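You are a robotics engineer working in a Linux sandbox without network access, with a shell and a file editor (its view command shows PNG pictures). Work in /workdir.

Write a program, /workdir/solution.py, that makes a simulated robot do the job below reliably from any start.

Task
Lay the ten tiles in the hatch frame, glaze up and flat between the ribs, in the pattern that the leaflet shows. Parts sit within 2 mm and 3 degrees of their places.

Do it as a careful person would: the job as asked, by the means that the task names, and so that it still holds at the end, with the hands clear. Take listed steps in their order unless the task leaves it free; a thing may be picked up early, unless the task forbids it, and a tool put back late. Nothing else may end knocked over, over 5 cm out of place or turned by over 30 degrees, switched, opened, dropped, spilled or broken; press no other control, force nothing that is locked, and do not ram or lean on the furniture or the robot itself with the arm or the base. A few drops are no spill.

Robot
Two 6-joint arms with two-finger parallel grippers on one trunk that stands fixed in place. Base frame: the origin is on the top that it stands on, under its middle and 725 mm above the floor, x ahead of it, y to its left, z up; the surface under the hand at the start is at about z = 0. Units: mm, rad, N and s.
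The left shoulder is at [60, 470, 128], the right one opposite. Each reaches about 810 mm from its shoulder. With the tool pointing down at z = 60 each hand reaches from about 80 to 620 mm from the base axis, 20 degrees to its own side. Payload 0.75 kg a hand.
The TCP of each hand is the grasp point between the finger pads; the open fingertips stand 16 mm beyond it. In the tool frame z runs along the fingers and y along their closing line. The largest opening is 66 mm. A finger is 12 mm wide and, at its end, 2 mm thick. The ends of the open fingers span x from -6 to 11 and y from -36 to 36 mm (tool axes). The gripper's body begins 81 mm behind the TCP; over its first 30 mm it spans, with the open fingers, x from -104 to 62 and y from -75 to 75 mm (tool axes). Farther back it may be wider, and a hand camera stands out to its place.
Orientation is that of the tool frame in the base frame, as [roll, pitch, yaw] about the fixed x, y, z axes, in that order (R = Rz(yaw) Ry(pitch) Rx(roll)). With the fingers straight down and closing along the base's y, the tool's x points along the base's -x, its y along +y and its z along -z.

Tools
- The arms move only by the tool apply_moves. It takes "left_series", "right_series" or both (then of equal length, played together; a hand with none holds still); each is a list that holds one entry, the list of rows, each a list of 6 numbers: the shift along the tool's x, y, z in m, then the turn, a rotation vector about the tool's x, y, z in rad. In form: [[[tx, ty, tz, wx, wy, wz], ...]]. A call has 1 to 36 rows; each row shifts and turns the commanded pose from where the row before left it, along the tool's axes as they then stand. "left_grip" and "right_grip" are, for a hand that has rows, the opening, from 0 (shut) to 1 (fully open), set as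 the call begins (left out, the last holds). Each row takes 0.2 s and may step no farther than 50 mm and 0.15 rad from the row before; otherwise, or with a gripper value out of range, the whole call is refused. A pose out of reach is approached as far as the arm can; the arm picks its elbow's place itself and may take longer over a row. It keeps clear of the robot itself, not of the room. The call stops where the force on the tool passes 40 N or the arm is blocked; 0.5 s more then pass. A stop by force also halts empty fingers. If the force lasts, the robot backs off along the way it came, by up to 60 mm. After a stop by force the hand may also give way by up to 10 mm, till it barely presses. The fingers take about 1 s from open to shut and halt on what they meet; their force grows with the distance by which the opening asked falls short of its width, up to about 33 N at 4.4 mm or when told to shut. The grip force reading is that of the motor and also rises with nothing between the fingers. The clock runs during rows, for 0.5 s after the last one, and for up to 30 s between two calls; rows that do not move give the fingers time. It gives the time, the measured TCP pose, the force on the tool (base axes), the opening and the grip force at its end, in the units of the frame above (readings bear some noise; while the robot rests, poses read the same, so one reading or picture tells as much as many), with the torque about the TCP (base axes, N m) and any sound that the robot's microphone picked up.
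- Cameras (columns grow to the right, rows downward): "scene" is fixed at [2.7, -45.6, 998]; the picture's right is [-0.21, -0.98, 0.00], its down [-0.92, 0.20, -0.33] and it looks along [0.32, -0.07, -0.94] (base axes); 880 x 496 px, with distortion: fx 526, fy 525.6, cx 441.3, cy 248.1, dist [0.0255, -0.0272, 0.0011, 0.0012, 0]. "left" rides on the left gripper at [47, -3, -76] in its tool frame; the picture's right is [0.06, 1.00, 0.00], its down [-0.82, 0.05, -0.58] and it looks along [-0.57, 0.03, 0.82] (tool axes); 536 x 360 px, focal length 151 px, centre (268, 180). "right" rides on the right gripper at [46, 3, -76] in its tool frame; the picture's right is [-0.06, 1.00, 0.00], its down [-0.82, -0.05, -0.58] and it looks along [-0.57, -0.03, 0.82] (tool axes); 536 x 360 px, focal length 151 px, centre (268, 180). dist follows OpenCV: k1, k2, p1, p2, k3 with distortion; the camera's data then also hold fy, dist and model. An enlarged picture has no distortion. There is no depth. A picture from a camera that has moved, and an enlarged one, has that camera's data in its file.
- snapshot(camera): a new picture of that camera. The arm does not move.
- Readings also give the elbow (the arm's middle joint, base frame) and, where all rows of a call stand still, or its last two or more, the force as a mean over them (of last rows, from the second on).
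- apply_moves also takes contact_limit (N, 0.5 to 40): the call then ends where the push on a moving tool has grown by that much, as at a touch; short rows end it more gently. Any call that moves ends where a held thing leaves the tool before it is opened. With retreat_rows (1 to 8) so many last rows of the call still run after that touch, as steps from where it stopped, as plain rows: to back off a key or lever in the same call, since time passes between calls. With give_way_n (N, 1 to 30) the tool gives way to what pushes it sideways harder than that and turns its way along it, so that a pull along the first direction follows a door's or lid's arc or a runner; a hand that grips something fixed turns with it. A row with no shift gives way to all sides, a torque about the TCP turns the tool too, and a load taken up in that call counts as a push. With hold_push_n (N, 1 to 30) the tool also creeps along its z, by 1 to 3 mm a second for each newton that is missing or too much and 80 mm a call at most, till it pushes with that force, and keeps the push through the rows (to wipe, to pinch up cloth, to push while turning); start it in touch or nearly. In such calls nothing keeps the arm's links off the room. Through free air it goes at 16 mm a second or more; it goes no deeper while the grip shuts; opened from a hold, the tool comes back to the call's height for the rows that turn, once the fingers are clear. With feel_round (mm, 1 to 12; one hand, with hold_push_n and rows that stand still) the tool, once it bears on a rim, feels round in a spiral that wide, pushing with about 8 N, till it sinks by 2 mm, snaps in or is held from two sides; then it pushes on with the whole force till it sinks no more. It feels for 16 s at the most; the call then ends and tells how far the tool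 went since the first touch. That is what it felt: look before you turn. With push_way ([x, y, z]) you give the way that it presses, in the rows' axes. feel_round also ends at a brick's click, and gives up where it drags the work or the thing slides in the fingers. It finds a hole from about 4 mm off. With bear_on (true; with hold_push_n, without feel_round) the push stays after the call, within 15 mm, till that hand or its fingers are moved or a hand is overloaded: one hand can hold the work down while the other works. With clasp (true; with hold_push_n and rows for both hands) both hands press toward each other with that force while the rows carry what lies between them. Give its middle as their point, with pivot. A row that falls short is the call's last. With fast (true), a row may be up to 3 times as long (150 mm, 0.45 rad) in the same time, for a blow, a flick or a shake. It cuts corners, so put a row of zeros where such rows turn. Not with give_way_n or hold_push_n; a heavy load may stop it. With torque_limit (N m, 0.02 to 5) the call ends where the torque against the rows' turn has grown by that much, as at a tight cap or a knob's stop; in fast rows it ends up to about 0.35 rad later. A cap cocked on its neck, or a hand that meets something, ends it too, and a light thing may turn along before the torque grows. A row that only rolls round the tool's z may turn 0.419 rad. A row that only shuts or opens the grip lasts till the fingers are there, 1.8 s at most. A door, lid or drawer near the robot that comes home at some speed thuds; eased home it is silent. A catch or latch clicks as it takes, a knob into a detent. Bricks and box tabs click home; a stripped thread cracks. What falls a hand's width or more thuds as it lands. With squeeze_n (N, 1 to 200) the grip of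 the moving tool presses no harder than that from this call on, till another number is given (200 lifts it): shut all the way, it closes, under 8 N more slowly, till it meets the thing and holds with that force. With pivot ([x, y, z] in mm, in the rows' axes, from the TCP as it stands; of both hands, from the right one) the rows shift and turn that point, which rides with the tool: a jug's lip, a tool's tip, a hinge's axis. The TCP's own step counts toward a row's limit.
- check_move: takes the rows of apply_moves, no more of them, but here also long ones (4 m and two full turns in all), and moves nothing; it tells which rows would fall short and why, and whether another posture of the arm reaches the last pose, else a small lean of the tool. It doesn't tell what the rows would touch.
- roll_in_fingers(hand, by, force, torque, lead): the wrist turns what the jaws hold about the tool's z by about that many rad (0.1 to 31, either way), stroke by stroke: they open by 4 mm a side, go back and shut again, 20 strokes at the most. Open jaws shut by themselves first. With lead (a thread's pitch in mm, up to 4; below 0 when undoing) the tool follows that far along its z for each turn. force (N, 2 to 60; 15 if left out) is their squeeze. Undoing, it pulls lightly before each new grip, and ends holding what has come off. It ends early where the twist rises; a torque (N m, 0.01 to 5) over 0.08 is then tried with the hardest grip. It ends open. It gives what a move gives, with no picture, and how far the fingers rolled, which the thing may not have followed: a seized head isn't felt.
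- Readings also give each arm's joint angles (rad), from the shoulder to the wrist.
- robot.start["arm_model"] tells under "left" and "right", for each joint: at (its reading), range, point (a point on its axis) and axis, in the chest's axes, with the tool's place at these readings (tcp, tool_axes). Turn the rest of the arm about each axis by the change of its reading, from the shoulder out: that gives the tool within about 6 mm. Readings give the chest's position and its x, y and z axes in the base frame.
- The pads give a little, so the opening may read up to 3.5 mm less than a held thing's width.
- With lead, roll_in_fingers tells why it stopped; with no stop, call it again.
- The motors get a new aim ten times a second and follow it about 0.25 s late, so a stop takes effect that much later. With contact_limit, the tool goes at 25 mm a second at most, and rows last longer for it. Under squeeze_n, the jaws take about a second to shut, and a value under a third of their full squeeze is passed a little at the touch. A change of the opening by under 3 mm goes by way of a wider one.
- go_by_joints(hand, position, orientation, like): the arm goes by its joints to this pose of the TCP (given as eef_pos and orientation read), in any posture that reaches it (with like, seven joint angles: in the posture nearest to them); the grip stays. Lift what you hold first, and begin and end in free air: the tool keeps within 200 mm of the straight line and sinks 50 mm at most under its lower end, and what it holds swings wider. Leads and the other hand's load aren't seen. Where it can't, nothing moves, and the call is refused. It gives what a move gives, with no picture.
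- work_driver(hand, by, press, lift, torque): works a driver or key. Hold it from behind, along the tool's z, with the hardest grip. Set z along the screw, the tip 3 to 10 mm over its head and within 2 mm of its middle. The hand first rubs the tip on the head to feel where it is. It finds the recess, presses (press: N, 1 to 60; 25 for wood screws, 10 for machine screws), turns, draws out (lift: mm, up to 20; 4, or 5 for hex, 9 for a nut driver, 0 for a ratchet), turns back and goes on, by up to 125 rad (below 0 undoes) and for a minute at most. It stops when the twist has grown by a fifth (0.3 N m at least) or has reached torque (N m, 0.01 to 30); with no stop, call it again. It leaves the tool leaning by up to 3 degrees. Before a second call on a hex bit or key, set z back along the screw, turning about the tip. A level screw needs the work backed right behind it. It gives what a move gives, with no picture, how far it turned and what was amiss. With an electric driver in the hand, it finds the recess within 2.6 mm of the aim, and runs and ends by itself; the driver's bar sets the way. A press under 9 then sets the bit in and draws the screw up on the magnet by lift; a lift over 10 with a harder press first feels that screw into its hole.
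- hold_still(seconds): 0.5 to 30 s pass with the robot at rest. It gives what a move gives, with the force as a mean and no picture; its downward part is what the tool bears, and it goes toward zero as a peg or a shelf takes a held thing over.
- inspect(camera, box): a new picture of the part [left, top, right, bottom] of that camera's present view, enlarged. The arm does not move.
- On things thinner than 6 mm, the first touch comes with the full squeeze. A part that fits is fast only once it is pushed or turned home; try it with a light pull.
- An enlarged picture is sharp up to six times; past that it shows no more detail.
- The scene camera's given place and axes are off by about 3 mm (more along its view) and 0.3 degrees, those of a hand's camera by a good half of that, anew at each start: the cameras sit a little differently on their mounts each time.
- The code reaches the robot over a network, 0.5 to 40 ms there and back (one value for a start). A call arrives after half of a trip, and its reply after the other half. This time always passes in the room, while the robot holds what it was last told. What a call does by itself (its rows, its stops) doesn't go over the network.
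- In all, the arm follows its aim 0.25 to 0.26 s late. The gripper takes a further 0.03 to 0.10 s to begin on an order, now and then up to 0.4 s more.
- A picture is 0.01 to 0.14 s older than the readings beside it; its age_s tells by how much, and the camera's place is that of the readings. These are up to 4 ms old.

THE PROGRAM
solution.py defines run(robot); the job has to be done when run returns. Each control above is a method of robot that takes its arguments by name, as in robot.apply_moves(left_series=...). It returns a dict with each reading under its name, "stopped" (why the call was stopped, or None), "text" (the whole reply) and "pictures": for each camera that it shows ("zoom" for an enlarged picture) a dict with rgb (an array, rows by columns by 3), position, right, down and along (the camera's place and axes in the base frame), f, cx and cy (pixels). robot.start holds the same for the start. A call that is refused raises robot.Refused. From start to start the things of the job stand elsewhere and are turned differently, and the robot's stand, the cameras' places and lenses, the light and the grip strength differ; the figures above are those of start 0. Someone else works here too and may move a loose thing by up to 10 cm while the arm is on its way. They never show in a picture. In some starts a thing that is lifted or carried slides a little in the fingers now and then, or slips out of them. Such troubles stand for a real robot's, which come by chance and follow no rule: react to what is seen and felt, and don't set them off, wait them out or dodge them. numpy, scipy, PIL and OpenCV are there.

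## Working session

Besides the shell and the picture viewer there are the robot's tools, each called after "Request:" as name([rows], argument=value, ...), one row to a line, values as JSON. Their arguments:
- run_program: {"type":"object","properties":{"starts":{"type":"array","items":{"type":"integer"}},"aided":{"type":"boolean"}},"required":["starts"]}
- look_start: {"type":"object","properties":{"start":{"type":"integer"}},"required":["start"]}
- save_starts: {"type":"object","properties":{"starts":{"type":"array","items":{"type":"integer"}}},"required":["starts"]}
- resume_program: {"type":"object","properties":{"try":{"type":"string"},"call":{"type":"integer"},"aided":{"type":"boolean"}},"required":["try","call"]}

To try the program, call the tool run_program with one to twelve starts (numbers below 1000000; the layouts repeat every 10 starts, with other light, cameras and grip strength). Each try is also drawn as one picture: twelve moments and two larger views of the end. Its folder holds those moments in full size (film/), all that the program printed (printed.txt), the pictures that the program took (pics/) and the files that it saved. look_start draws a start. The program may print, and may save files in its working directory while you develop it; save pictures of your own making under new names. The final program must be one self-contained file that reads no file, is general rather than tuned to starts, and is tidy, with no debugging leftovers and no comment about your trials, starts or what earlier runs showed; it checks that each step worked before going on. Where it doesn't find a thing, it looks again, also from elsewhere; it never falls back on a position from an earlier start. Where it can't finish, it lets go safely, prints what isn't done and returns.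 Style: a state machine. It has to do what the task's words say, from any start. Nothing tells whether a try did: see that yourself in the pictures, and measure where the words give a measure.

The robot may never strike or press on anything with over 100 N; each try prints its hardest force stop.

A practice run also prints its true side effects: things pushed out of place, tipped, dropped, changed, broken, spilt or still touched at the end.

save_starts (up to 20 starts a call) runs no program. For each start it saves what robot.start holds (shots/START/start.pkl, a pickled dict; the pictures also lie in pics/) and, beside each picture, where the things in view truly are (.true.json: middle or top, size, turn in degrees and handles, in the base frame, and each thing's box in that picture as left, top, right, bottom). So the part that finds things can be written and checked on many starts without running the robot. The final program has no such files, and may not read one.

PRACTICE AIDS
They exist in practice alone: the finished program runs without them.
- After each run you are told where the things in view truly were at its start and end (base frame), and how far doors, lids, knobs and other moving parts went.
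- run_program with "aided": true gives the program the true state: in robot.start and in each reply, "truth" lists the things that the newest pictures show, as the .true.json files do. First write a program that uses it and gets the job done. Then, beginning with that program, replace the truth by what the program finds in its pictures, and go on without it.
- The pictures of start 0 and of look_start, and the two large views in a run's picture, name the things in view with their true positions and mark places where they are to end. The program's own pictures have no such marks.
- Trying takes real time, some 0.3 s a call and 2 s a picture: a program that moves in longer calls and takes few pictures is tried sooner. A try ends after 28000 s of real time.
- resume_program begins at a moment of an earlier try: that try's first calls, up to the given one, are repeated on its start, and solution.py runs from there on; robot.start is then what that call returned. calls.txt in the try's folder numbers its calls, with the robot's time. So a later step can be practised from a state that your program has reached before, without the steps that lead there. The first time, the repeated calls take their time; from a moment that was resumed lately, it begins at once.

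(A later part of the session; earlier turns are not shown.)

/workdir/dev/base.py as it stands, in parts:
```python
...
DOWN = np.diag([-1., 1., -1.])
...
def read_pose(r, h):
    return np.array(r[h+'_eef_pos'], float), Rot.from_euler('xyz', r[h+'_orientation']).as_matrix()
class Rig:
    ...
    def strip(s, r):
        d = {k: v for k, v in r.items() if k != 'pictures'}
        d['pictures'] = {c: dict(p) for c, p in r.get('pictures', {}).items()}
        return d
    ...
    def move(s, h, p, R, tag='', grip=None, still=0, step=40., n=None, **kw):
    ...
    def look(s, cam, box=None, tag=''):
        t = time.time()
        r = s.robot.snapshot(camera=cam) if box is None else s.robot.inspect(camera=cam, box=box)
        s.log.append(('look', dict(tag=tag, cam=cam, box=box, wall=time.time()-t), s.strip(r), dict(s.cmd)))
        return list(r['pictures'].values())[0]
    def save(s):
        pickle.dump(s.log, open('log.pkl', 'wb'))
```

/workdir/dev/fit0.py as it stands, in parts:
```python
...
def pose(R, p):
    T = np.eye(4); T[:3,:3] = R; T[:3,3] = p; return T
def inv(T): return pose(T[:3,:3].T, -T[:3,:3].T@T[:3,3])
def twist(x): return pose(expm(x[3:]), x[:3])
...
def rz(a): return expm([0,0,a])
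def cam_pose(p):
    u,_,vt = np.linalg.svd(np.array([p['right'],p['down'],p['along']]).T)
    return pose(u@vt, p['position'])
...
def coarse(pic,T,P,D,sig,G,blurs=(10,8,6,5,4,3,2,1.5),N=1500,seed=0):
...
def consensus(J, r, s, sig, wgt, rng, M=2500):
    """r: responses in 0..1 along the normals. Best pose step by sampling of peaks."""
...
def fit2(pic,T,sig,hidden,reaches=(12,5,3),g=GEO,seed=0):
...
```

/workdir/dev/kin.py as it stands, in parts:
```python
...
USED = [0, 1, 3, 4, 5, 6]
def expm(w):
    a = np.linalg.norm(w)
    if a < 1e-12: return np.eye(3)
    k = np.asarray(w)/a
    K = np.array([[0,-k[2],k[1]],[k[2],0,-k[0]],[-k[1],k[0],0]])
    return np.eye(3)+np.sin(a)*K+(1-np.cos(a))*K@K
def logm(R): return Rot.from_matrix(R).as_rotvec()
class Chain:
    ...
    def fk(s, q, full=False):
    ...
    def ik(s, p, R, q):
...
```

```bash
cd /workdir && cat > dev/an5.py <<'EOF'
import pickle
from fit0 import *; from plot import *; from base import read_pose
from scipy.optimize import least_squares
np.set_printoptions(precision=2, suppress=True, linewidth=200)
out=pickle.load(open('v/o6.pkl','rb'))
st=pickle.load(open('runs/006_start7/log.pkl','rb'))[0][2]; h='right'; C=Chain(st,h)
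p,R=read_pose(st,h); M=inv(pose(R,p))@cam_pose(st['pictures'][h])
yaw=np.radians(-87); F=pose(rz(yaw),np.array([321,-71,0])-rz(yaw)@[0,8.5,0])
def qread(r): return C.ik(*read_pose(r,h),np.array(r[h+'_joint angles'])[USED])
def grav(q):
    p,R,J,P,A=C.fk(q,True)
    ms=[(1.0,(P[1]+P[2])/2,2),(1.0,(P[2]+P[4])/2,3),(1.0,P[4]+.4*(p-P[4]),6)]
    return np.array([sum(m*np.cross(c-P[j],[0,0,-1])@A[j] for m,c,n in ms if j<n) for j in range(6)])/1000
cal=[o for o in out if o[0]=='cal']
Q=[qread(o[4]) for o in cal]; Gv=[grav(q) for q in Q]
def model(x,q,g):
    p,R=C.fk(q+x[:6]+x[6:12]*g); return pose(R,p)@M@twist(x[12:18])
def res(x):
    Fx=F@twist(np.r_[x[18:21],0,0,x[21]]); r=[]
    for o,q,g in zip(cal,Q,Gv):
        A=model(x,q,g)@inv(M); B=Fx@inv(o[1])@inv(M)
        r.append(np.r_[B[:3,3]-A[:3,3],np.degrees(logm(B[:3,:3]@A[:3,:3].T))])
    return np.array(r)
sig=np.r_[[.06]*6,[.1]*6,[1.5]*3,[.005]*3,.5,.5,.5,.008]
r=least_squares(lambda x:np.r_[(res(x)/[.7,.7,.7,.4,.4,.2]).ravel(),x/sig],np.zeros(22),loss='soft_l1',x_scale=sig)
x=r.x; print('off deg',np.degrees(x[:6]),'sag',np.degrees(x[6:12]),'mount',x[12:15],np.degrees(x[15:18]),'frame',x[18:]); print('g',np.mean(Gv,0),np.std(Gv,0))
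print(np.c_[res(x),np.array(Q)[:,5]]); print(res(x).std(0))
T0=None
for o in out:
    if o[0]=='cal': continue
    B=F@inv(o[1])@inv(M); q=qread(o[4]); A=model(x,q,grav(q))@inv(M)
    if T0 is None: T0=B; A0=A; c0=o[5][0]
    print('%-8s'%o[0],o[4]['clock'],'cmd',o[5][0]-c0,'seen',B[:3,3]-T0[:3,3],np.degrees(logm(B[:3,:3]@T0[:3,:3].T)),'read',A[:3,3]-A0[:3,3],np.degrees(q-C.ik(*o[5],q)))
EOF
python3 dev/an5.py
```

```text
off deg [-0.74 -2.34 -0.27  4.56 -3.93  1.26] sag [-0.    0.5   6.34  4.94 -3.74 -0.  ] mount [1.68 2.58 0.85] [ 0.37 -0.1  -0.1 ] frame [-0.33  0.34 -0.02  0.02]
g [ 0.    0.87  0.43 -0.   -0.   -0.  ] [0.   0.07 0.01 0.   0.01 0.  ]
[[ 1.63 -0.84 -1.51  0.26  0.82  0.07  0.75]
 [ 0.28 -0.22  0.08 -0.09  0.41 -0.06  0.87]
 [-0.46  0.73  1.24 -0.78 -0.21 -0.07  0.96]
 [ 3.47  0.47 -3.11 -0.46  2.04 -0.11  1.99]
 [-0.27  1.44  1.78 -0.49 -0.17  0.05  2.23]
 [ 1.45 -0.16 -0.68  0.18 -0.07  0.31  1.88]
 [ 0.41 -0.48  0.22  0.13  0.2   0.04  0.94]
 [ 0.96 -1.66 -0.5   0.62  0.04 -0.03  0.76]
 [ 0.23  0.21  0.26  0.02  0.26 -0.05  0.83]
 [ 0.95 -0.27 -0.18 -0.08  0.71  0.11 -0.25]
 [-1.42 -0.07  1.76  0.43 -0.19  0.1  -0.15]
 [ 1.22 -0.42 -0.81 -0.29  1.2   0.04 -0.33]
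 [ 1.84 -1.6  -1.57  1.15  0.41 -0.24 -1.22]
 [-1.31  1.7  -0.17 -1.38 -0.42  0.04 -1.13]
 [-0.35  0.97  2.58  0.05  0.21  0.03 -0.93]
 [ 0.51 -1.19 -0.95  0.73  0.07 -0.05 -2.08]
 [-5.02 -0.07 -4.34  0.38 -2.84  0.01 -1.85]
 [-0.32  0.34 -0.02  0.17 -0.33  0.07 -1.97]
 [-0.87  0.31  0.36 -0.   -0.28 -0.1  -0.27]
 [-0.26  0.17  1.6  -0.01  0.26  0.01 -0.29]
 [-0.41 -0.09  0.3  -0.25  0.24 -0.   -0.38]
 [-1.1  -0.15  0.75 -0.25 -0.18 -0.17  0.94]
 [-1.9  -0.03 -0.56  0.24 -1.69  0.18  1.01]
 [-0.88 -0.06  1.15 -0.3  -0.12 -0.08  1.16]]
[1.58 0.79 1.51 0.5  0.89 0.11]
dither   43.8 cmd [0. 0. 0.] seen [0. 0. 0.] [0. 0. 0.] read [0. 0. 0.] [-0.01  0.66  0.04 -0.39 -0.21  0.12]
dither   50.4 cmd [0. 0. 0.] seen [-0.55  0.08  3.06] [ 0.06  0.05 -0.2 ] read [-0.53  0.14  2.99] [-0.    0.29  0.05 -0.24 -0.03  0.41]
dither   56.9 cmd [0. 0. 0.] seen [-0.87 -0.75  2.66] [0.08 0.11 0.11] read [-1.05 -0.73  2.37] [ 0.01  0.21  0.31 -0.31 -0.12  0.05]
dither   63.5 cmd [0. 0. 0.] seen [-0.08  0.84 -0.26] [-0.15  0.15 -0.16] read [ 0.03  0.91 -0.58] [ 0.02  0.88 -0.21 -0.28 -0.11  0.33]
dither   70.0 cmd [0. 0. 0.] seen [-0.93  0.5   3.69] [ 0.26 -0.19  0.02] read [-0.87  0.52  3.57] [ 0.1   0.18  0.11 -0.35 -0.13  0.28]
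dither   76.6 cmd [0. 0. 0.] seen [-1.21  0.93  0.66] [0.06 0.19 0.16] read [-1.29  0.9   0.63] [ 0.1   0.62 -0.   -0.16 -0.11  0.07]
dither   83.2 cmd [0. 0. 0.] seen [0.02 0.54 2.27] [-0.03  0.05 -0.02] read [-0.13  0.17  2.18] [-0.01  0.45 -0.06 -0.31  0.01  0.2 ]
dither   89.7 cmd [0. 0. 0.] seen [-0.3   2.74 -0.32] [0.19 0.05 0.19] read [-0.36  2.68 -0.32] [ 0.17  0.93 -0.33 -0.24 -0.29  0.17]
dither   96.5 cmd [0. 0. 0.] seen [-1.75  1.01  3.37] [-0.02  0.03  0.27] read [-1.79  0.96  2.95] [ 0.21  0.34 -0.04 -0.31  0.09  0.12]
dither   103.0 cmd [0. 0. 0.] seen [-0.52  1.63 -1.31] [-0.23  0.33  0.23] read [-0.7   1.75 -1.5 ] [ 0.17  1.1  -0.4  -0.34  0.03  0.1 ]
oneside  106.4 cmd [0. 0. 0.] seen [ 3.73  4.45 11.31] [ 1.26 -0.96  0.1 ] read [ 3.77  4.52 11.03] [-0.03 -0.11 -0.92 -0.45 -0.16  0.11]
oneside  109.5 cmd [0. 0. 0.] seen [ 3.36  4.65 11.57] [ 1.3  -0.97 -0.07] read [ 3.27  4.62 11.42] [ 0.01 -0.16 -0.93 -0.41 -0.07  0.25]
oneside  112.7 cmd [0. 0. 0.] seen [ 4.46  4.49 11.33] [ 1.27 -1.02 -0.1 ] read [ 4.49  4.32 11.03] [-0.11 -0.07 -1.   -0.46 -0.12  0.27]
oneside  116.0 cmd [0. 0. 0.] seen [ 3.06  4.3  11.62] [ 1.4  -1.14  0.02] read [ 2.84  4.27 11.32] [ 0.1  -0.35 -0.58 -0.57 -0.41  0.29]
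oneside  119.4 cmd [0. 0. 0.] seen [ 3.31  3.11 11.5 ] [ 1.23 -1.14 -0.09] read [ 3.13  3.1  11.18] [ 0.   -0.38 -0.51 -0.63 -0.27  0.33]
oneside  122.8 cmd [0. 0. 0.] seen [ 2.85  4.99 10.73] [ 1.33 -0.83  0.26] read [ 2.69  4.84 10.56] [ 0.04 -0.08 -0.86 -0.3  -0.14 -0.05]
oneside  126.1 cmd [0. 0. 0.] seen [2.82 4.85 9.8 ] [ 1.04 -0.95  0.26] read [2.85 4.85 9.51] [ 0.12  0.09 -0.94 -0.55 -0.11  0.12]
oneside  129.4 cmd [0. 0. 0.] seen [ 3.4   3.7  10.49] [ 1.21 -0.83  0.06] read [ 3.2   3.66 10.24] [-0.08 -0.11 -0.77 -0.32 -0.09  0.  ]
hold     131.0 cmd [0. 0. 0.] seen [2.83 3.39 9.86] [ 1.15 -0.81  0.07] read [2.91 3.39 9.63] [-0.08 -0.04 -0.76 -0.29 -0.   -0.01]
hold     133.6 cmd [0. 0. 0.] seen [2.36 3.14 9.19] [ 1.   -0.69  0.08] read [2.19 2.99 9.1 ] [-0.01 -0.07 -0.6  -0.37 -0.04  0.09]
hold     137.2 cmd [0. 0. 0.] seen [1.7  3.06 8.36] [ 0.84 -0.49  0.12] read [1.69 2.92 8.2 ] [ 0.02  0.03 -0.58 -0.34  0.01  0.06]
hold     141.8 cmd [0. 0. 0.] seen [1.04 2.89 7.67] [ 0.74 -0.45  0.16] read [0.92 2.84 7.42] [ 0.04  0.08 -0.5  -0.22  0.02  0.04]
hold     147.4 cmd [0. 0. 0.] seen [0.49 2.78 6.97] [ 0.64 -0.4   0.19] read [0.4  2.85 6.7 ] [ 0.12  0.14 -0.46 -0.3   0.01  0.15]
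hold     154.0 cmd [0. 0. 0.] seen [0.13 2.71 6.26] [ 0.57 -0.25  0.2 ] read [0.32 2.68 6.11] [ 0.09  0.21 -0.46 -0.23  0.06  0.09]
hold     161.6 cmd [0. 0. 0.] seen [-0.15  2.69  5.61] [ 0.49 -0.16  0.22] read [0.02 2.71 5.59] [ 0.11  0.33 -0.55 -0.21  0.2  -0.01]
hold     170.1 cmd [0. 0. 0.] seen [-0.4   2.67  5.13] [ 0.43 -0.16  0.23] read [-0.47  2.71  4.81] [ 0.16  0.33 -0.4  -0.21  0.04  0.04]
ax0      170.9 cmd [3. 0. 0.] seen [0.39 2.09 5.19] [ 0.35 -0.14  0.17] read [0.44 2.34 4.98] [ 0.33  0.14 -0.11 -0.18  0.11  0.31]
ax0      171.7 cmd [6. 0. 0.] seen [3.39 2.4  6.21] [ 0.56 -0.29  0.13] read [3.29 2.73 6.02] [ 0.36 -0.06  0.03 -0.13 -0.09  0.32]
ax0      172.5 cmd [9. 0. 0.] seen [7.57 2.63 7.09] [ 0.56 -0.21  0.13] read [7.52 2.78 7.01] [ 0.24 -0.01 -0.27 -0.13  0.15  0.26]
ax0      173.4 cmd [12.  0.  0.] seen [10.3   2.56  6.82] [ 0.51 -0.22  0.17] read [10.27  3.02  6.62] [ 0.28  0.01 -0.23 -0.13  0.08  0.24]
ax0      174.2 cmd [15.  0.  0.] seen [13.47  2.51  6.17] [ 0.53 -0.05  0.2 ] read [13.3   2.98  6.1 ] [ 0.31  0.1  -0.27 -0.21  0.14  0.29]
ax0      175.0 cmd [12.  0.  0.] seen [13.74  2.84  6.71] [ 0.55 -0.28  0.21] read [13.73  3.17  6.53] [-0.04  0.41 -0.88 -0.13  0.34 -0.08]
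ax0      175.8 cmd [9. 0. 0.] seen [12.31  3.79  6.54] [ 0.59 -0.26  0.19] read [12.2   4.15  6.33] [-0.11  0.73 -1.39 -0.13  0.53 -0.16]
ax0      176.6 cmd [6. 0. 0.] seen [9.52 2.97 3.56] [0.22 0.09 0.14] read [9.38 3.38 3.6 ] [-0.16  1.07 -1.42 -0.21  0.6  -0.12]
ax0      177.4 cmd [3. 0. 0.] seen [ 5.07  2.32 -0.06] [-0.19  0.27  0.13] read [ 4.87  2.32 -0.01] [-0.1   1.34 -1.11 -0.21  0.53 -0.05]
ax0      178.2 cmd [0. 0. 0.] seen [ 1.53  2.29 -2.39] [-0.35  0.51  0.18] read [ 1.57  2.23 -2.49] [-0.07  1.61 -1.06 -0.21  0.4  -0.08]
ax1      179.0 cmd [0. 3. 0.] seen [-0.51  3.64 -2.41] [-0.35  0.44  0.21] read [-0.58  3.8  -2.39] [ 0.03  1.18 -0.35 -0.21  0.13  0.02]
ax1      179.8 cmd [0. 6. 0.] seen [-0.81  5.91 -0.44] [-0.12  0.34  0.22] read [-0.93  5.86 -0.3 ] [-0.    0.72 -0.01 -0.2   0.04 -0.02]
ax1      180.6 cmd [0. 9. 0.] seen [-0.77  8.73  2.43] [0.28 0.17 0.22] read [-0.77  8.89  2.32] [-0.04  0.32  0.14 -0.13 -0.08 -0.08]
ax1      181.4 cmd [ 0. 12.  0.] seen [-0.29 12.11  6.  ] [ 0.66 -0.06  0.2 ] read [-0.56 12.21  5.99] [ 0.01 -0.14  0.16 -0.26 -0.08  0.14]
ax1      182.2 cmd [ 0. 15.  0.] seen [ 0.07 15.27  6.12] [ 0.7  -0.12  0.19] read [-0.16 15.42  5.91] [-0.03 -0.09  0.1  -0.22 -0.11  0.08]
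ax1      183.0 cmd [ 0. 12.  0.] seen [ 0.09 16.4   6.66] [ 0.7  -0.08  0.2 ] read [ 0.12 16.41  6.4 ] [ 0.23  0.49 -1.   -0.27  0.38  0.36]
ax1      183.8 cmd [0. 9. 0.] seen [-0.68 13.88  3.65] [0.44 0.12 0.19] read [-0.72 14.17  3.62] [ 0.33  0.92 -1.17 -0.16  0.46  0.35]
ax1      184.6 cmd [0. 6. 0.] seen [-1.19 10.12 -0.46] [-0.05  0.43  0.19] read [-1.25 10.16 -0.59] [ 0.32  1.35 -1.02 -0.19  0.43  0.37]
ax1      185.4 cmd [0. 3. 0.] seen [-1.07  7.11 -3.79] [-0.39  0.53  0.21] read [-1.07  7.01 -3.75] [ 0.31  1.71 -0.96 -0.2   0.22  0.29]
ax1      186.2 cmd [0. 0. 0.] seen [-2.34  3.92 -7.49] [-0.73  0.89  0.2 ] read [-2.42  3.99 -7.26] [ 0.44  2.13 -0.95 -0.2   0.27  0.42]
ax2      187.0 cmd [0. 0. 3.] seen [-2.36  3.71 -6.27] [-0.56  0.85  0.21] read [-2.42  3.87 -6.15] [ 0.41  2.2  -0.66 -0.13 -0.18  0.36]
ax2      187.8 cmd [0. 0. 6.] seen [-3.26  2.56 -4.32] [-0.89  0.98  0.22] read [-3.44  2.5  -4.2 ] [ 0.44  2.18 -0.42 -0.24 -0.05  0.44]
ax2      188.6 cmd [0. 0. 9.] seen [-4.12  1.62 -3.25] [-1.4   1.08  0.23] read [-4.22  1.53 -3.2 ] [ 0.45  2.3  -0.23 -0.27 -0.03  0.45]
ax2      189.4 cmd [ 0.  0. 12.] seen [-4.26  1.26  0.17] [-1.24  1.19  0.25] read [-4.2   1.12 -0.08] [ 0.41  2.22 -0.13 -0.27 -0.05  0.41]
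ax2      190.2 cmd [ 0.  0. 15.] seen [-4.35  1.19  3.59] [-1.28  1.19  0.28] read [-4.49  1.    3.04] [ 0.43  2.15 -0.05 -0.27 -0.06  0.42]
ax2      190.9 cmd [ 0.  0. 12.] seen [-3.52  1.26  3.98] [-1.14  1.13  0.3 ] read [-3.76  1.2   3.66] [ 0.32  1.95 -0.47 -0.15  0.5   0.27]
ax2      191.8 cmd [0. 0. 9.] seen [-2.34  2.68  4.34] [-0.64  0.73  0.25] read [-2.3   2.51  4.07] [ 0.3   1.65 -0.66 -0.18  0.33  0.27]
ax2      192.5 cmd [0. 0. 6.] seen [-1.25  4.01  4.44] [-0.16  0.36  0.22] read [-1.35  3.74  4.17] [ 0.3   1.41 -0.87 -0.18  0.3   0.27]
ax2      193.3 cmd [0. 0. 3.] seen [-1.02  4.14  3.6 ] [0.01 0.29 0.19] read [-1.21  4.21  3.43] [ 0.32  1.2  -0.98 -0.18  0.4   0.3 ]
ax2      194.1 cmd [0. 0. 0.] seen [-0.75  4.43  2.49] [0.15 0.12 0.16] read [-0.84  4.39  2.42] [ 0.29  0.96 -0.96 -0.14  0.38  0.19]
```

```bash
cd /workdir
(cat dev/base.py dev/kin.py; cat <<'EOF'
def joint_rows(g, h, C, qs):
    rows = []
    for q in qs:
        p, R = C.fk(q)
        rows += g.rows(h, p, R, step=49.); g.cmd[h] = (p, R)
    return rows
def play(g, h, rows, tag, **kw):
    g.r = g.robot.apply_moves(**{h+'_series': [rows]})
    g.log.append(('move', dict(tag=tag, h=h, grip=None, wall=0, **kw), g.strip(g.r), dict(g.cmd)))
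BOX = [103, 0, 433, 222]
def run(robot):
    g = Rig(robot); rng = np.random.default_rng(int(robot.start['left_eef_pos'][0]*10))
    try:
        fr = [t for t in robot.start['truth'] if t['name'] == 'hatch frame'][0]
        F = np.array(fr['centre'])*[1, 1, 0]
        S = dict(left=np.array([60., 470, 0]), right=np.array([60., -470, 0]))
        for h in S:
            g.move(h, S[h]*[1, 1, 0]+[200, 0, 250], DOWN)
            g.look(h, [198, 120, 338, 214], 'fing')
        for b in ([0,0,880,496],): g.look('scene', None, 'scene')
        for h in S:
            C = Chain(robot.start, h)
            d = F-S[h]; dist = np.linalg.norm(d); az = np.arctan2(d[1], d[0])
            for k, dy in enumerate([0, 0, -1, -2, -1, 0, 1, 2, 1, 0]):
                far = dist > 560
                yaw = az+dy*(.35 if far else 1.0)+rng.normal()*.1
                R = expm(rng.normal(size=3)*.05) @ rz(yaw) @ DOWN
                p = F+[rng.uniform(-40, 40), rng.uniform(-40, 40), rng.uniform(45, 120)]
                r = np.linalg.norm((p-S[h])[:2])
                if r > 550: p[:2] = S[h][:2]+(p-S[h])[:2]*550/r
                g.move(h, p, R, 'cal'); g.look(h, BOX, 'cal')
            if dist < 560 :
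              for rad in (330, 545):
                p = S[h]+rad*d/dist+[0, 0, 60]; R = rz(az+.5)@DOWN
                g.move(h, p, R, 'base')
                q0 = C.ik(p, R, np.array(g.r[h+'_joint angles'])[USED])
                D = np.radians([.23, 1.15, .65, .25, .28, .2]); sag = np.radians([0, 1.0, -.5, 0, 0, 0])
                for k in range(40):
                    q = C.ik(*read_pose(g.r, h), q0)
                    u = D*rng.uniform(.3, 1.9, 6)*np.where(rng.random(6) < .5+np.clip((q0+sag-q)/D*.25, -.5, .5), 1, -1)
                    back = q-sag+np.sign(u)*np.maximum(np.abs(u)-D, 0)
                    play(g, h, joint_rows(g, h, C, [q-sag+u]*2+[back]), 'pulse', push=q-sag+u, back=back, before=q)
            g.move(h, np.r_[g.cmd[h][0][:2], 150], g.cmd[h][1])
            g.move(h, S[h]*[1, 1, 0]+[200, 0, 250], DOWN)
        for gr in (0.75, 0.35):
            g.move('right', *g.cmd['right'], 'grip', grip=gr, still=4)
            g.look('right', None, f'grip'); g.look('right', [198, 120, 338, 214], 'fing2')
    finally:
        g.save()
EOF
) > solution.py
```

```text
(no output)
```

Request:
run_program(starts=[4,12,23,36], aided=true)

```text
start 4: the program ran to its end; ended at 146 s after 137 calls; force stops 0; side effects: none; picture: runs/007_start4/film.png
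truly, at the start (base frame, mm): hatch frame middle [358.0, 73.0, 7.0], turned -124.0 degrees; long tile middle [152.0, -33.0, 5.0], turned -11.0 degrees; long tile middle [478.0, 437.0, 5.0], turned -95.0 degrees; long tile middle [430.0, -255.0, 5.0], turned -85.0 degrees; long tile middle [211.0, 272.0, 5.0], turned -2.0 degrees; square tile middle [278.0, -145.0, 5.0], turned -57.0 degrees; square tile middle [257.0, 432.0, 5.0], turned -95.0 degrees; narrow tile middle [483.0, 329.0, 5.0], turned -96.0 degrees; narrow tile middle [487.0, -107.0, 5.0], turned -31.0 degrees; narrow tile middle [341.0, 505.0, 5.0], turned 8.0 degrees; narrow tile middle [184.0, -248.0, 5.0], turned -22.0 degrees; leaflet middle [680.0, 74.0, 133.0], turned -92.0 degrees
truly, at the end (base frame, mm): hatch frame middle [358.0, 73.0, 7.0], turned -124.0 degrees; long tile middle [152.0, -33.0, 5.0], turned -11.0 degrees; long tile middle [478.0, 437.0, 5.0], turned -95.0 degrees; long tile middle [430.0, -255.0, 5.0], turned -85.0 degrees; long tile middle [211.0, 272.0, 5.0], turned -2.0 degrees; square tile middle [278.0, -145.0, 5.0], turned -57.0 degrees; square tile middle [257.0, 432.0, 5.0], turned -95.0 degrees; narrow tile middle [483.0, 329.0, 5.0], turned -96.0 degrees; narrow tile middle [487.0, -107.0, 5.0], turned -31.0 degrees; narrow tile middle [341.0, 505.0, 5.0], turned 8.0 degrees; narrow tile middle [184.0, -248.0, 5.0], turned -22.0 degrees

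start 12: the program ran to its end; ended at 148 s after 137 calls; force stops 0; side effects: none; picture: runs/007_start12/film.png
truly, at the start (base frame, mm): hatch frame middle [315.0, -111.0, 7.0], turned -101.0 degrees; long tile middle [261.0, -310.0, 5.0], turned 7.0 degrees; long tile middle [447.0, 170.0, 5.0], turned -105.0 degrees; long tile middle [419.0, -491.0, 5.0], turned -76.0 degrees; long tile middle [188.0, 75.0, 5.0], turned -4.0 degrees; square tile middle [316.0, -411.0, 5.0], turned -59.0 degrees; square tile middle [334.0, 177.0, 5.0], turned -126.0 degrees; narrow tile middle [274.0, 81.0, 5.0], turned -87.0 degrees; narrow tile middle [430.0, -349.0, 5.0], turned 20.0 degrees; narrow tile middle [198.0, 226.0, 5.0], turned 16.0 degrees; narrow tile middle [307.0, -578.0, 5.0], turned -16.0 degrees; leaflet middle [658.0, -221.0, 133.0], turned -95.0 degrees
truly, at the end (base frame, mm): hatch frame middle [315.0, -111.0, 7.0], turned -101.0 degrees; long tile middle [261.0, -310.0, 5.0], turned 7.0 degrees; long tile middle [447.0, 170.0, 5.0], turned -105.0 degrees; long tile middle [419.0, -491.0, 5.0], turned -76.0 degrees; long tile middle [188.0, 75.0, 5.0], turned -4.0 degrees; square tile middle [316.0, -411.0, 5.0], turned -59.0 degrees; square tile middle [334.0, 177.0, 5.0], turned -126.0 degrees; narrow tile middle [274.0, 81.0, 5.0], turned -87.0 degrees; narrow tile middle [430.0, -349.0, 5.0], turned 20.0 degrees; narrow tile middle [198.0, 226.0, 5.0], turned 16.0 degrees; narrow tile middle [307.0, -578.0, 5.0], turned -16.0 degrees

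start 23: the program ran to its end; ended at 148 s after 137 calls; force stops 0; side effects: none; picture: runs/007_start23/film.png
truly, at the start (base frame, mm): hatch frame middle [289.0, -176.0, 7.0], turned -110.0 degrees; long tile middle [193.0, -386.0, 5.0], turned 12.0 degrees; long tile middle [473.0, 170.0, 5.0], turned -91.0 degrees; long tile middle [409.0, -482.0, 5.0], turned -116.0 degrees; long tile middle [175.0, 59.0, 5.0], turned 7.0 degrees; square tile middle [297.0, -396.0, 5.0], turned -54.0 degrees; square tile middle [383.0, 164.0, 5.0], turned -82.0 degrees; narrow tile middle [351.0, 34.0, 5.0], turned -53.0 degrees; narrow tile middle [472.0, -252.0, 5.0], turned -10.0 degrees; narrow tile middle [388.0, 274.0, 5.0], turned -24.0 degrees; narrow tile middle [373.0, -588.0, 5.0], turned 11.0 degrees; leaflet middle [660.0, -281.0, 133.0], turned -83.0 degrees
truly, at the end (base frame, mm): hatch frame middle [289.0, -176.0, 7.0], turned -110.0 degrees; long tile middle [193.0, -386.0, 5.0], turned 12.0 degrees; long tile middle [473.0, 170.0, 5.0], turned -91.0 degrees; long tile middle [409.0, -482.0, 5.0], turned -116.0 degrees; long tile middle [175.0, 59.0, 5.0], turned 7.0 degrees; square tile middle [297.0, -396.0, 5.0], turned -54.0 degrees; square tile middle [383.0, 164.0, 5.0], turned -82.0 degrees; narrow tile middle [351.0, 34.0, 5.0], turned -53.0 degrees; narrow tile middle [472.0, -252.0, 5.0], turned -10.0 degrees; narrow tile middle [388.0, 274.0, 5.0], turned -24.0 degrees; narrow tile middle [373.0, -588.0, 5.0], turned 11.0 degrees

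start 36: the program ran to its end; ended at 144 s after 137 calls; force stops 0; side effects: none; picture: runs/007_start36/film.png
truly, at the start (base frame, mm): hatch frame middle [329.0, 67.0, 7.0], turned -102.0 degrees; long tile middle [284.0, -122.0, 5.0], turned 7.0 degrees; long tile middle [487.0, 330.0, 5.0], turned -74.0 degrees; long tile middle [505.0, -148.0, 5.0], turned -89.0 degrees; long tile middle [137.0, 249.0, 5.0], turned 30.0 degrees; square tile middle [350.0, -223.0, 5.0], turned -84.0 degrees; square tile middle [358.0, 400.0, 5.0], turned -106.0 degrees; narrow tile middle [372.0, 258.0, 5.0], turned -110.0 degrees; narrow tile middle [415.0, -133.0, 5.0], turned -3.0 degrees; narrow tile middle [302.0, 488.0, 5.0], turned 25.0 degrees; narrow tile middle [447.0, -315.0, 5.0], turned -16.0 degrees; leaflet middle [678.0, 19.0, 133.0], turned -88.0 degrees
truly, at the end (base frame, mm): hatch frame middle [329.0, 67.0, 7.0], turned -102.0 degrees; long tile middle [284.0, -122.0, 5.0], turned 7.0 degrees; long tile middle [487.0, 330.0, 5.0], turned -74.0 degrees; long tile middle [505.0, -148.0, 5.0], turned -89.0 degrees; long tile middle [137.0, 249.0, 5.0], turned 30.0 degrees; square tile middle [350.0, -223.0, 5.0], turned -84.0 degrees; square tile middle [358.0, 400.0, 5.0], turned -106.0 degrees; narrow tile middle [372.0, 258.0, 5.0], turned -110.0 degrees; narrow tile middle [415.0, -133.0, 5.0], turned -3.0 degrees; narrow tile middle [302.0, 488.0, 5.0], turned 25.0 degrees; narrow tile middle [447.0, -315.0, 5.0], turned -16.0 degrees
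```

```bash
cd /workdir; ls -la --time-style=full-iso runs/*/log.pkl runs/*/solution.py | tail -12
```

```text
-rw-r--r-- 1 agent agent 48757930 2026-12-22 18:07:05.979289120 +0000 runs/005_start7/log.pkl
-rw-r--r-- 1 agent agent     6486 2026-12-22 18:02:47.006398758 +0000 runs/005_start7/solution.py
-rw-r--r-- 1 agent agent 56504466 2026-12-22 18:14:51.511268214 +0000 runs/006_start7/log.pkl
-rw-r--r-- 1 agent agent     6428 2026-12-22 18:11:06.282271822 +0000 runs/006_start7/solution.py
-rw-r--r-- 1 agent agent 19327564 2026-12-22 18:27:06.007235228 +0000 runs/007_start12/log.pkl
-rw-r--r-- 1 agent agent     6366 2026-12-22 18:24:45.379157911 +0000 runs/007_start12/solution.py
-rw-r--r-- 1 agent agent 19324828 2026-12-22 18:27:09.215235084 +0000 runs/007_start23/log.pkl
-rw-r--r-- 1 agent agent     6366 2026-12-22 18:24:45.918801133 +0000 runs/007_start23/solution.py
-rw-r--r-- 1 agent agent 19321320 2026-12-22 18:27:06.903235188 +0000 runs/007_start36/log.pkl
-rw-r--r-- 1 agent agent     6366 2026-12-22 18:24:44.803623076 +0000 runs/007_start36/solution.py
-rw-r--r-- 1 agent agent 19327252 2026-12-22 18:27:06.975235185 +0000 runs/007_start4/log.pkl
-rw-r--r-- 1 agent agent     6366 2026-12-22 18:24:45.452183147 +0000 runs/007_start4/solution.py
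```

```bash
cd /workdir && ls dev runs && cat dev/base.py dev/kin.py
```

```text
dev:
an1.py
an2.py
an3.py
an4.py
an5.py
base.py
fit0.py
kin.py
plot.py

runs:
002_start8
003_start0
004_start7
005_start7
006_start7
007_start12
007_start23
007_start36
007_start4
import numpy as np, pickle, time
from scipy.spatial.transform import Rotation as Rot
DOWN = np.diag([-1., 1., -1.])
def rz(a):
    c, s = np.cos(a), np.sin(a)
    return np.array([[c, -s, 0], [s, c, 0], [0, 0, 1.]])
def read_pose(r, h):
    return np.array(r[h+'_eef_pos'], float), Rot.from_euler('xyz', r[h+'_orientation']).as_matrix()
class Rig:
    def __init__(s, robot):
        s.robot = robot; s.r = robot.start; s.log = []
        s.cmd = {h: read_pose(s.r, h) for h in ('left', 'right')}
        s.log.append(('start', None, s.strip(s.r), dict(s.cmd)))
    def strip(s, r):
        d = {k: v for k, v in r.items() if k != 'pictures'}
        d['pictures'] = {c: dict(p) for c, p in r.get('pictures', {}).items()}
        return d
    def rows(s, h, p, R, step=40., turn=0.14, n=None):
        p0, R0 = s.cmd[h]
        w = Rot.from_matrix(R0.T @ R).as_rotvec()
        if n is None:
            n = int(max(1, np.ceil(np.linalg.norm(p-p0)/step), np.ceil(np.linalg.norm(w)/turn)))
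        out = []; Rk = R0
        for k in range(n):
            out.append(list(Rk.T @ (p-p0)/n/1000) + list(w/n))
            Rk = Rk @ Rot.from_rotvec(w/n).as_matrix()
        return [[float(v) for v in r] for r in out]
    def move(s, h, p, R, tag='', grip=None, still=0, step=40., n=None, **kw):
        p = np.array(p, float)
        rows = s.rows(h, p, R, step=step, n=n) + [[0.]*6]*still
        a = {h+'_series': [rows]}
        if grip is not None: a[h+'_grip'] = grip
        t = time.time()
        s.r = s.robot.apply_moves(**a, **kw)
        s.cmd[h] = (p, R)
        s.log.append(('move', dict(tag=tag, h=h, grip=grip, wall=time.time()-t, **kw), s.strip(s.r), dict(s.cmd)))
        if s.r['stopped']: print('STOP', tag, s.r['stopped'])
        return s.r
    def look(s, cam, box=None, tag=''):
        t = time.time()
        r = s.robot.snapshot(camera=cam) if box is None else s.robot.inspect(camera=cam, box=box)
        s.log.append(('look', dict(tag=tag, cam=cam, box=box, wall=time.time()-t), s.strip(r), dict(s.cmd)))
        return list(r['pictures'].values())[0]
    def save(s):
        pickle.dump(s.log, open('log.pkl', 'wb'))
import numpy as np
from scipy.spatial.transform import Rotation as Rot
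USED = [0, 1, 3, 4, 5, 6]
def expm(w):
    a = np.linalg.norm(w)
    if a < 1e-12: return np.eye(3)
    k = np.asarray(w)/a
    K = np.array([[0,-k[2],k[1]],[k[2],0,-k[0]],[-k[1],k[0],0]])
    return np.eye(3)+np.sin(a)*K+(1-np.cos(a))*K@K
def logm(R): return Rot.from_matrix(R).as_rotvec()
class Chain:
    def __init__(s, start, h):
        m = start['arm_model'][h]; c = np.array(start['chest position'], float)
        s.at = np.array(m['at'])[USED]
        s.pt = np.array(m['point'])[USED]+c
        ax = np.array(m['axis'])[USED]; s.ax = ax/np.linalg.norm(ax, axis=1)[:, None]
        s.tcp = np.array(m['tcp'])+c
        u, _, vt = np.linalg.svd(np.array(m['tool_axes']).T); s.R = u@vt
        s.range = np.array(m['range'])[USED]
    def fk(s, q, full=False):
        R = np.eye(3); t = np.zeros(3); P = []; A = []
        for i in range(6):
            P.append(R@s.pt[i]+t); A.append(R@s.ax[i])
            E = expm(s.ax[i]*(q[i]-s.at[i]))
            t = t+R@(s.pt[i]-E@s.pt[i]); R = R@E
        p = R@s.tcp+t
        if not full: return p, R@s.R
        P = np.array(P); A = np.array(A)
        J = np.vstack([np.cross(A, p-P).T, A.T])
        return p, R@s.R, J, P, A
    def ik(s, p, R, q):
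        q = np.array(q, float)
        for _ in range(60):
            p1, R1, J, _, _ = s.fk(q, True)
            e = np.r_[p-p1, logm(R@R1.T)*300]; J[3:] *= 300
            if np.abs(e).max() < 1e-3: break
            d = np.linalg.solve(J.T@J+1.0*np.eye(6), J.T@e)
            q += d*min(1, 0.3/np.abs(d).max())
        return q
```

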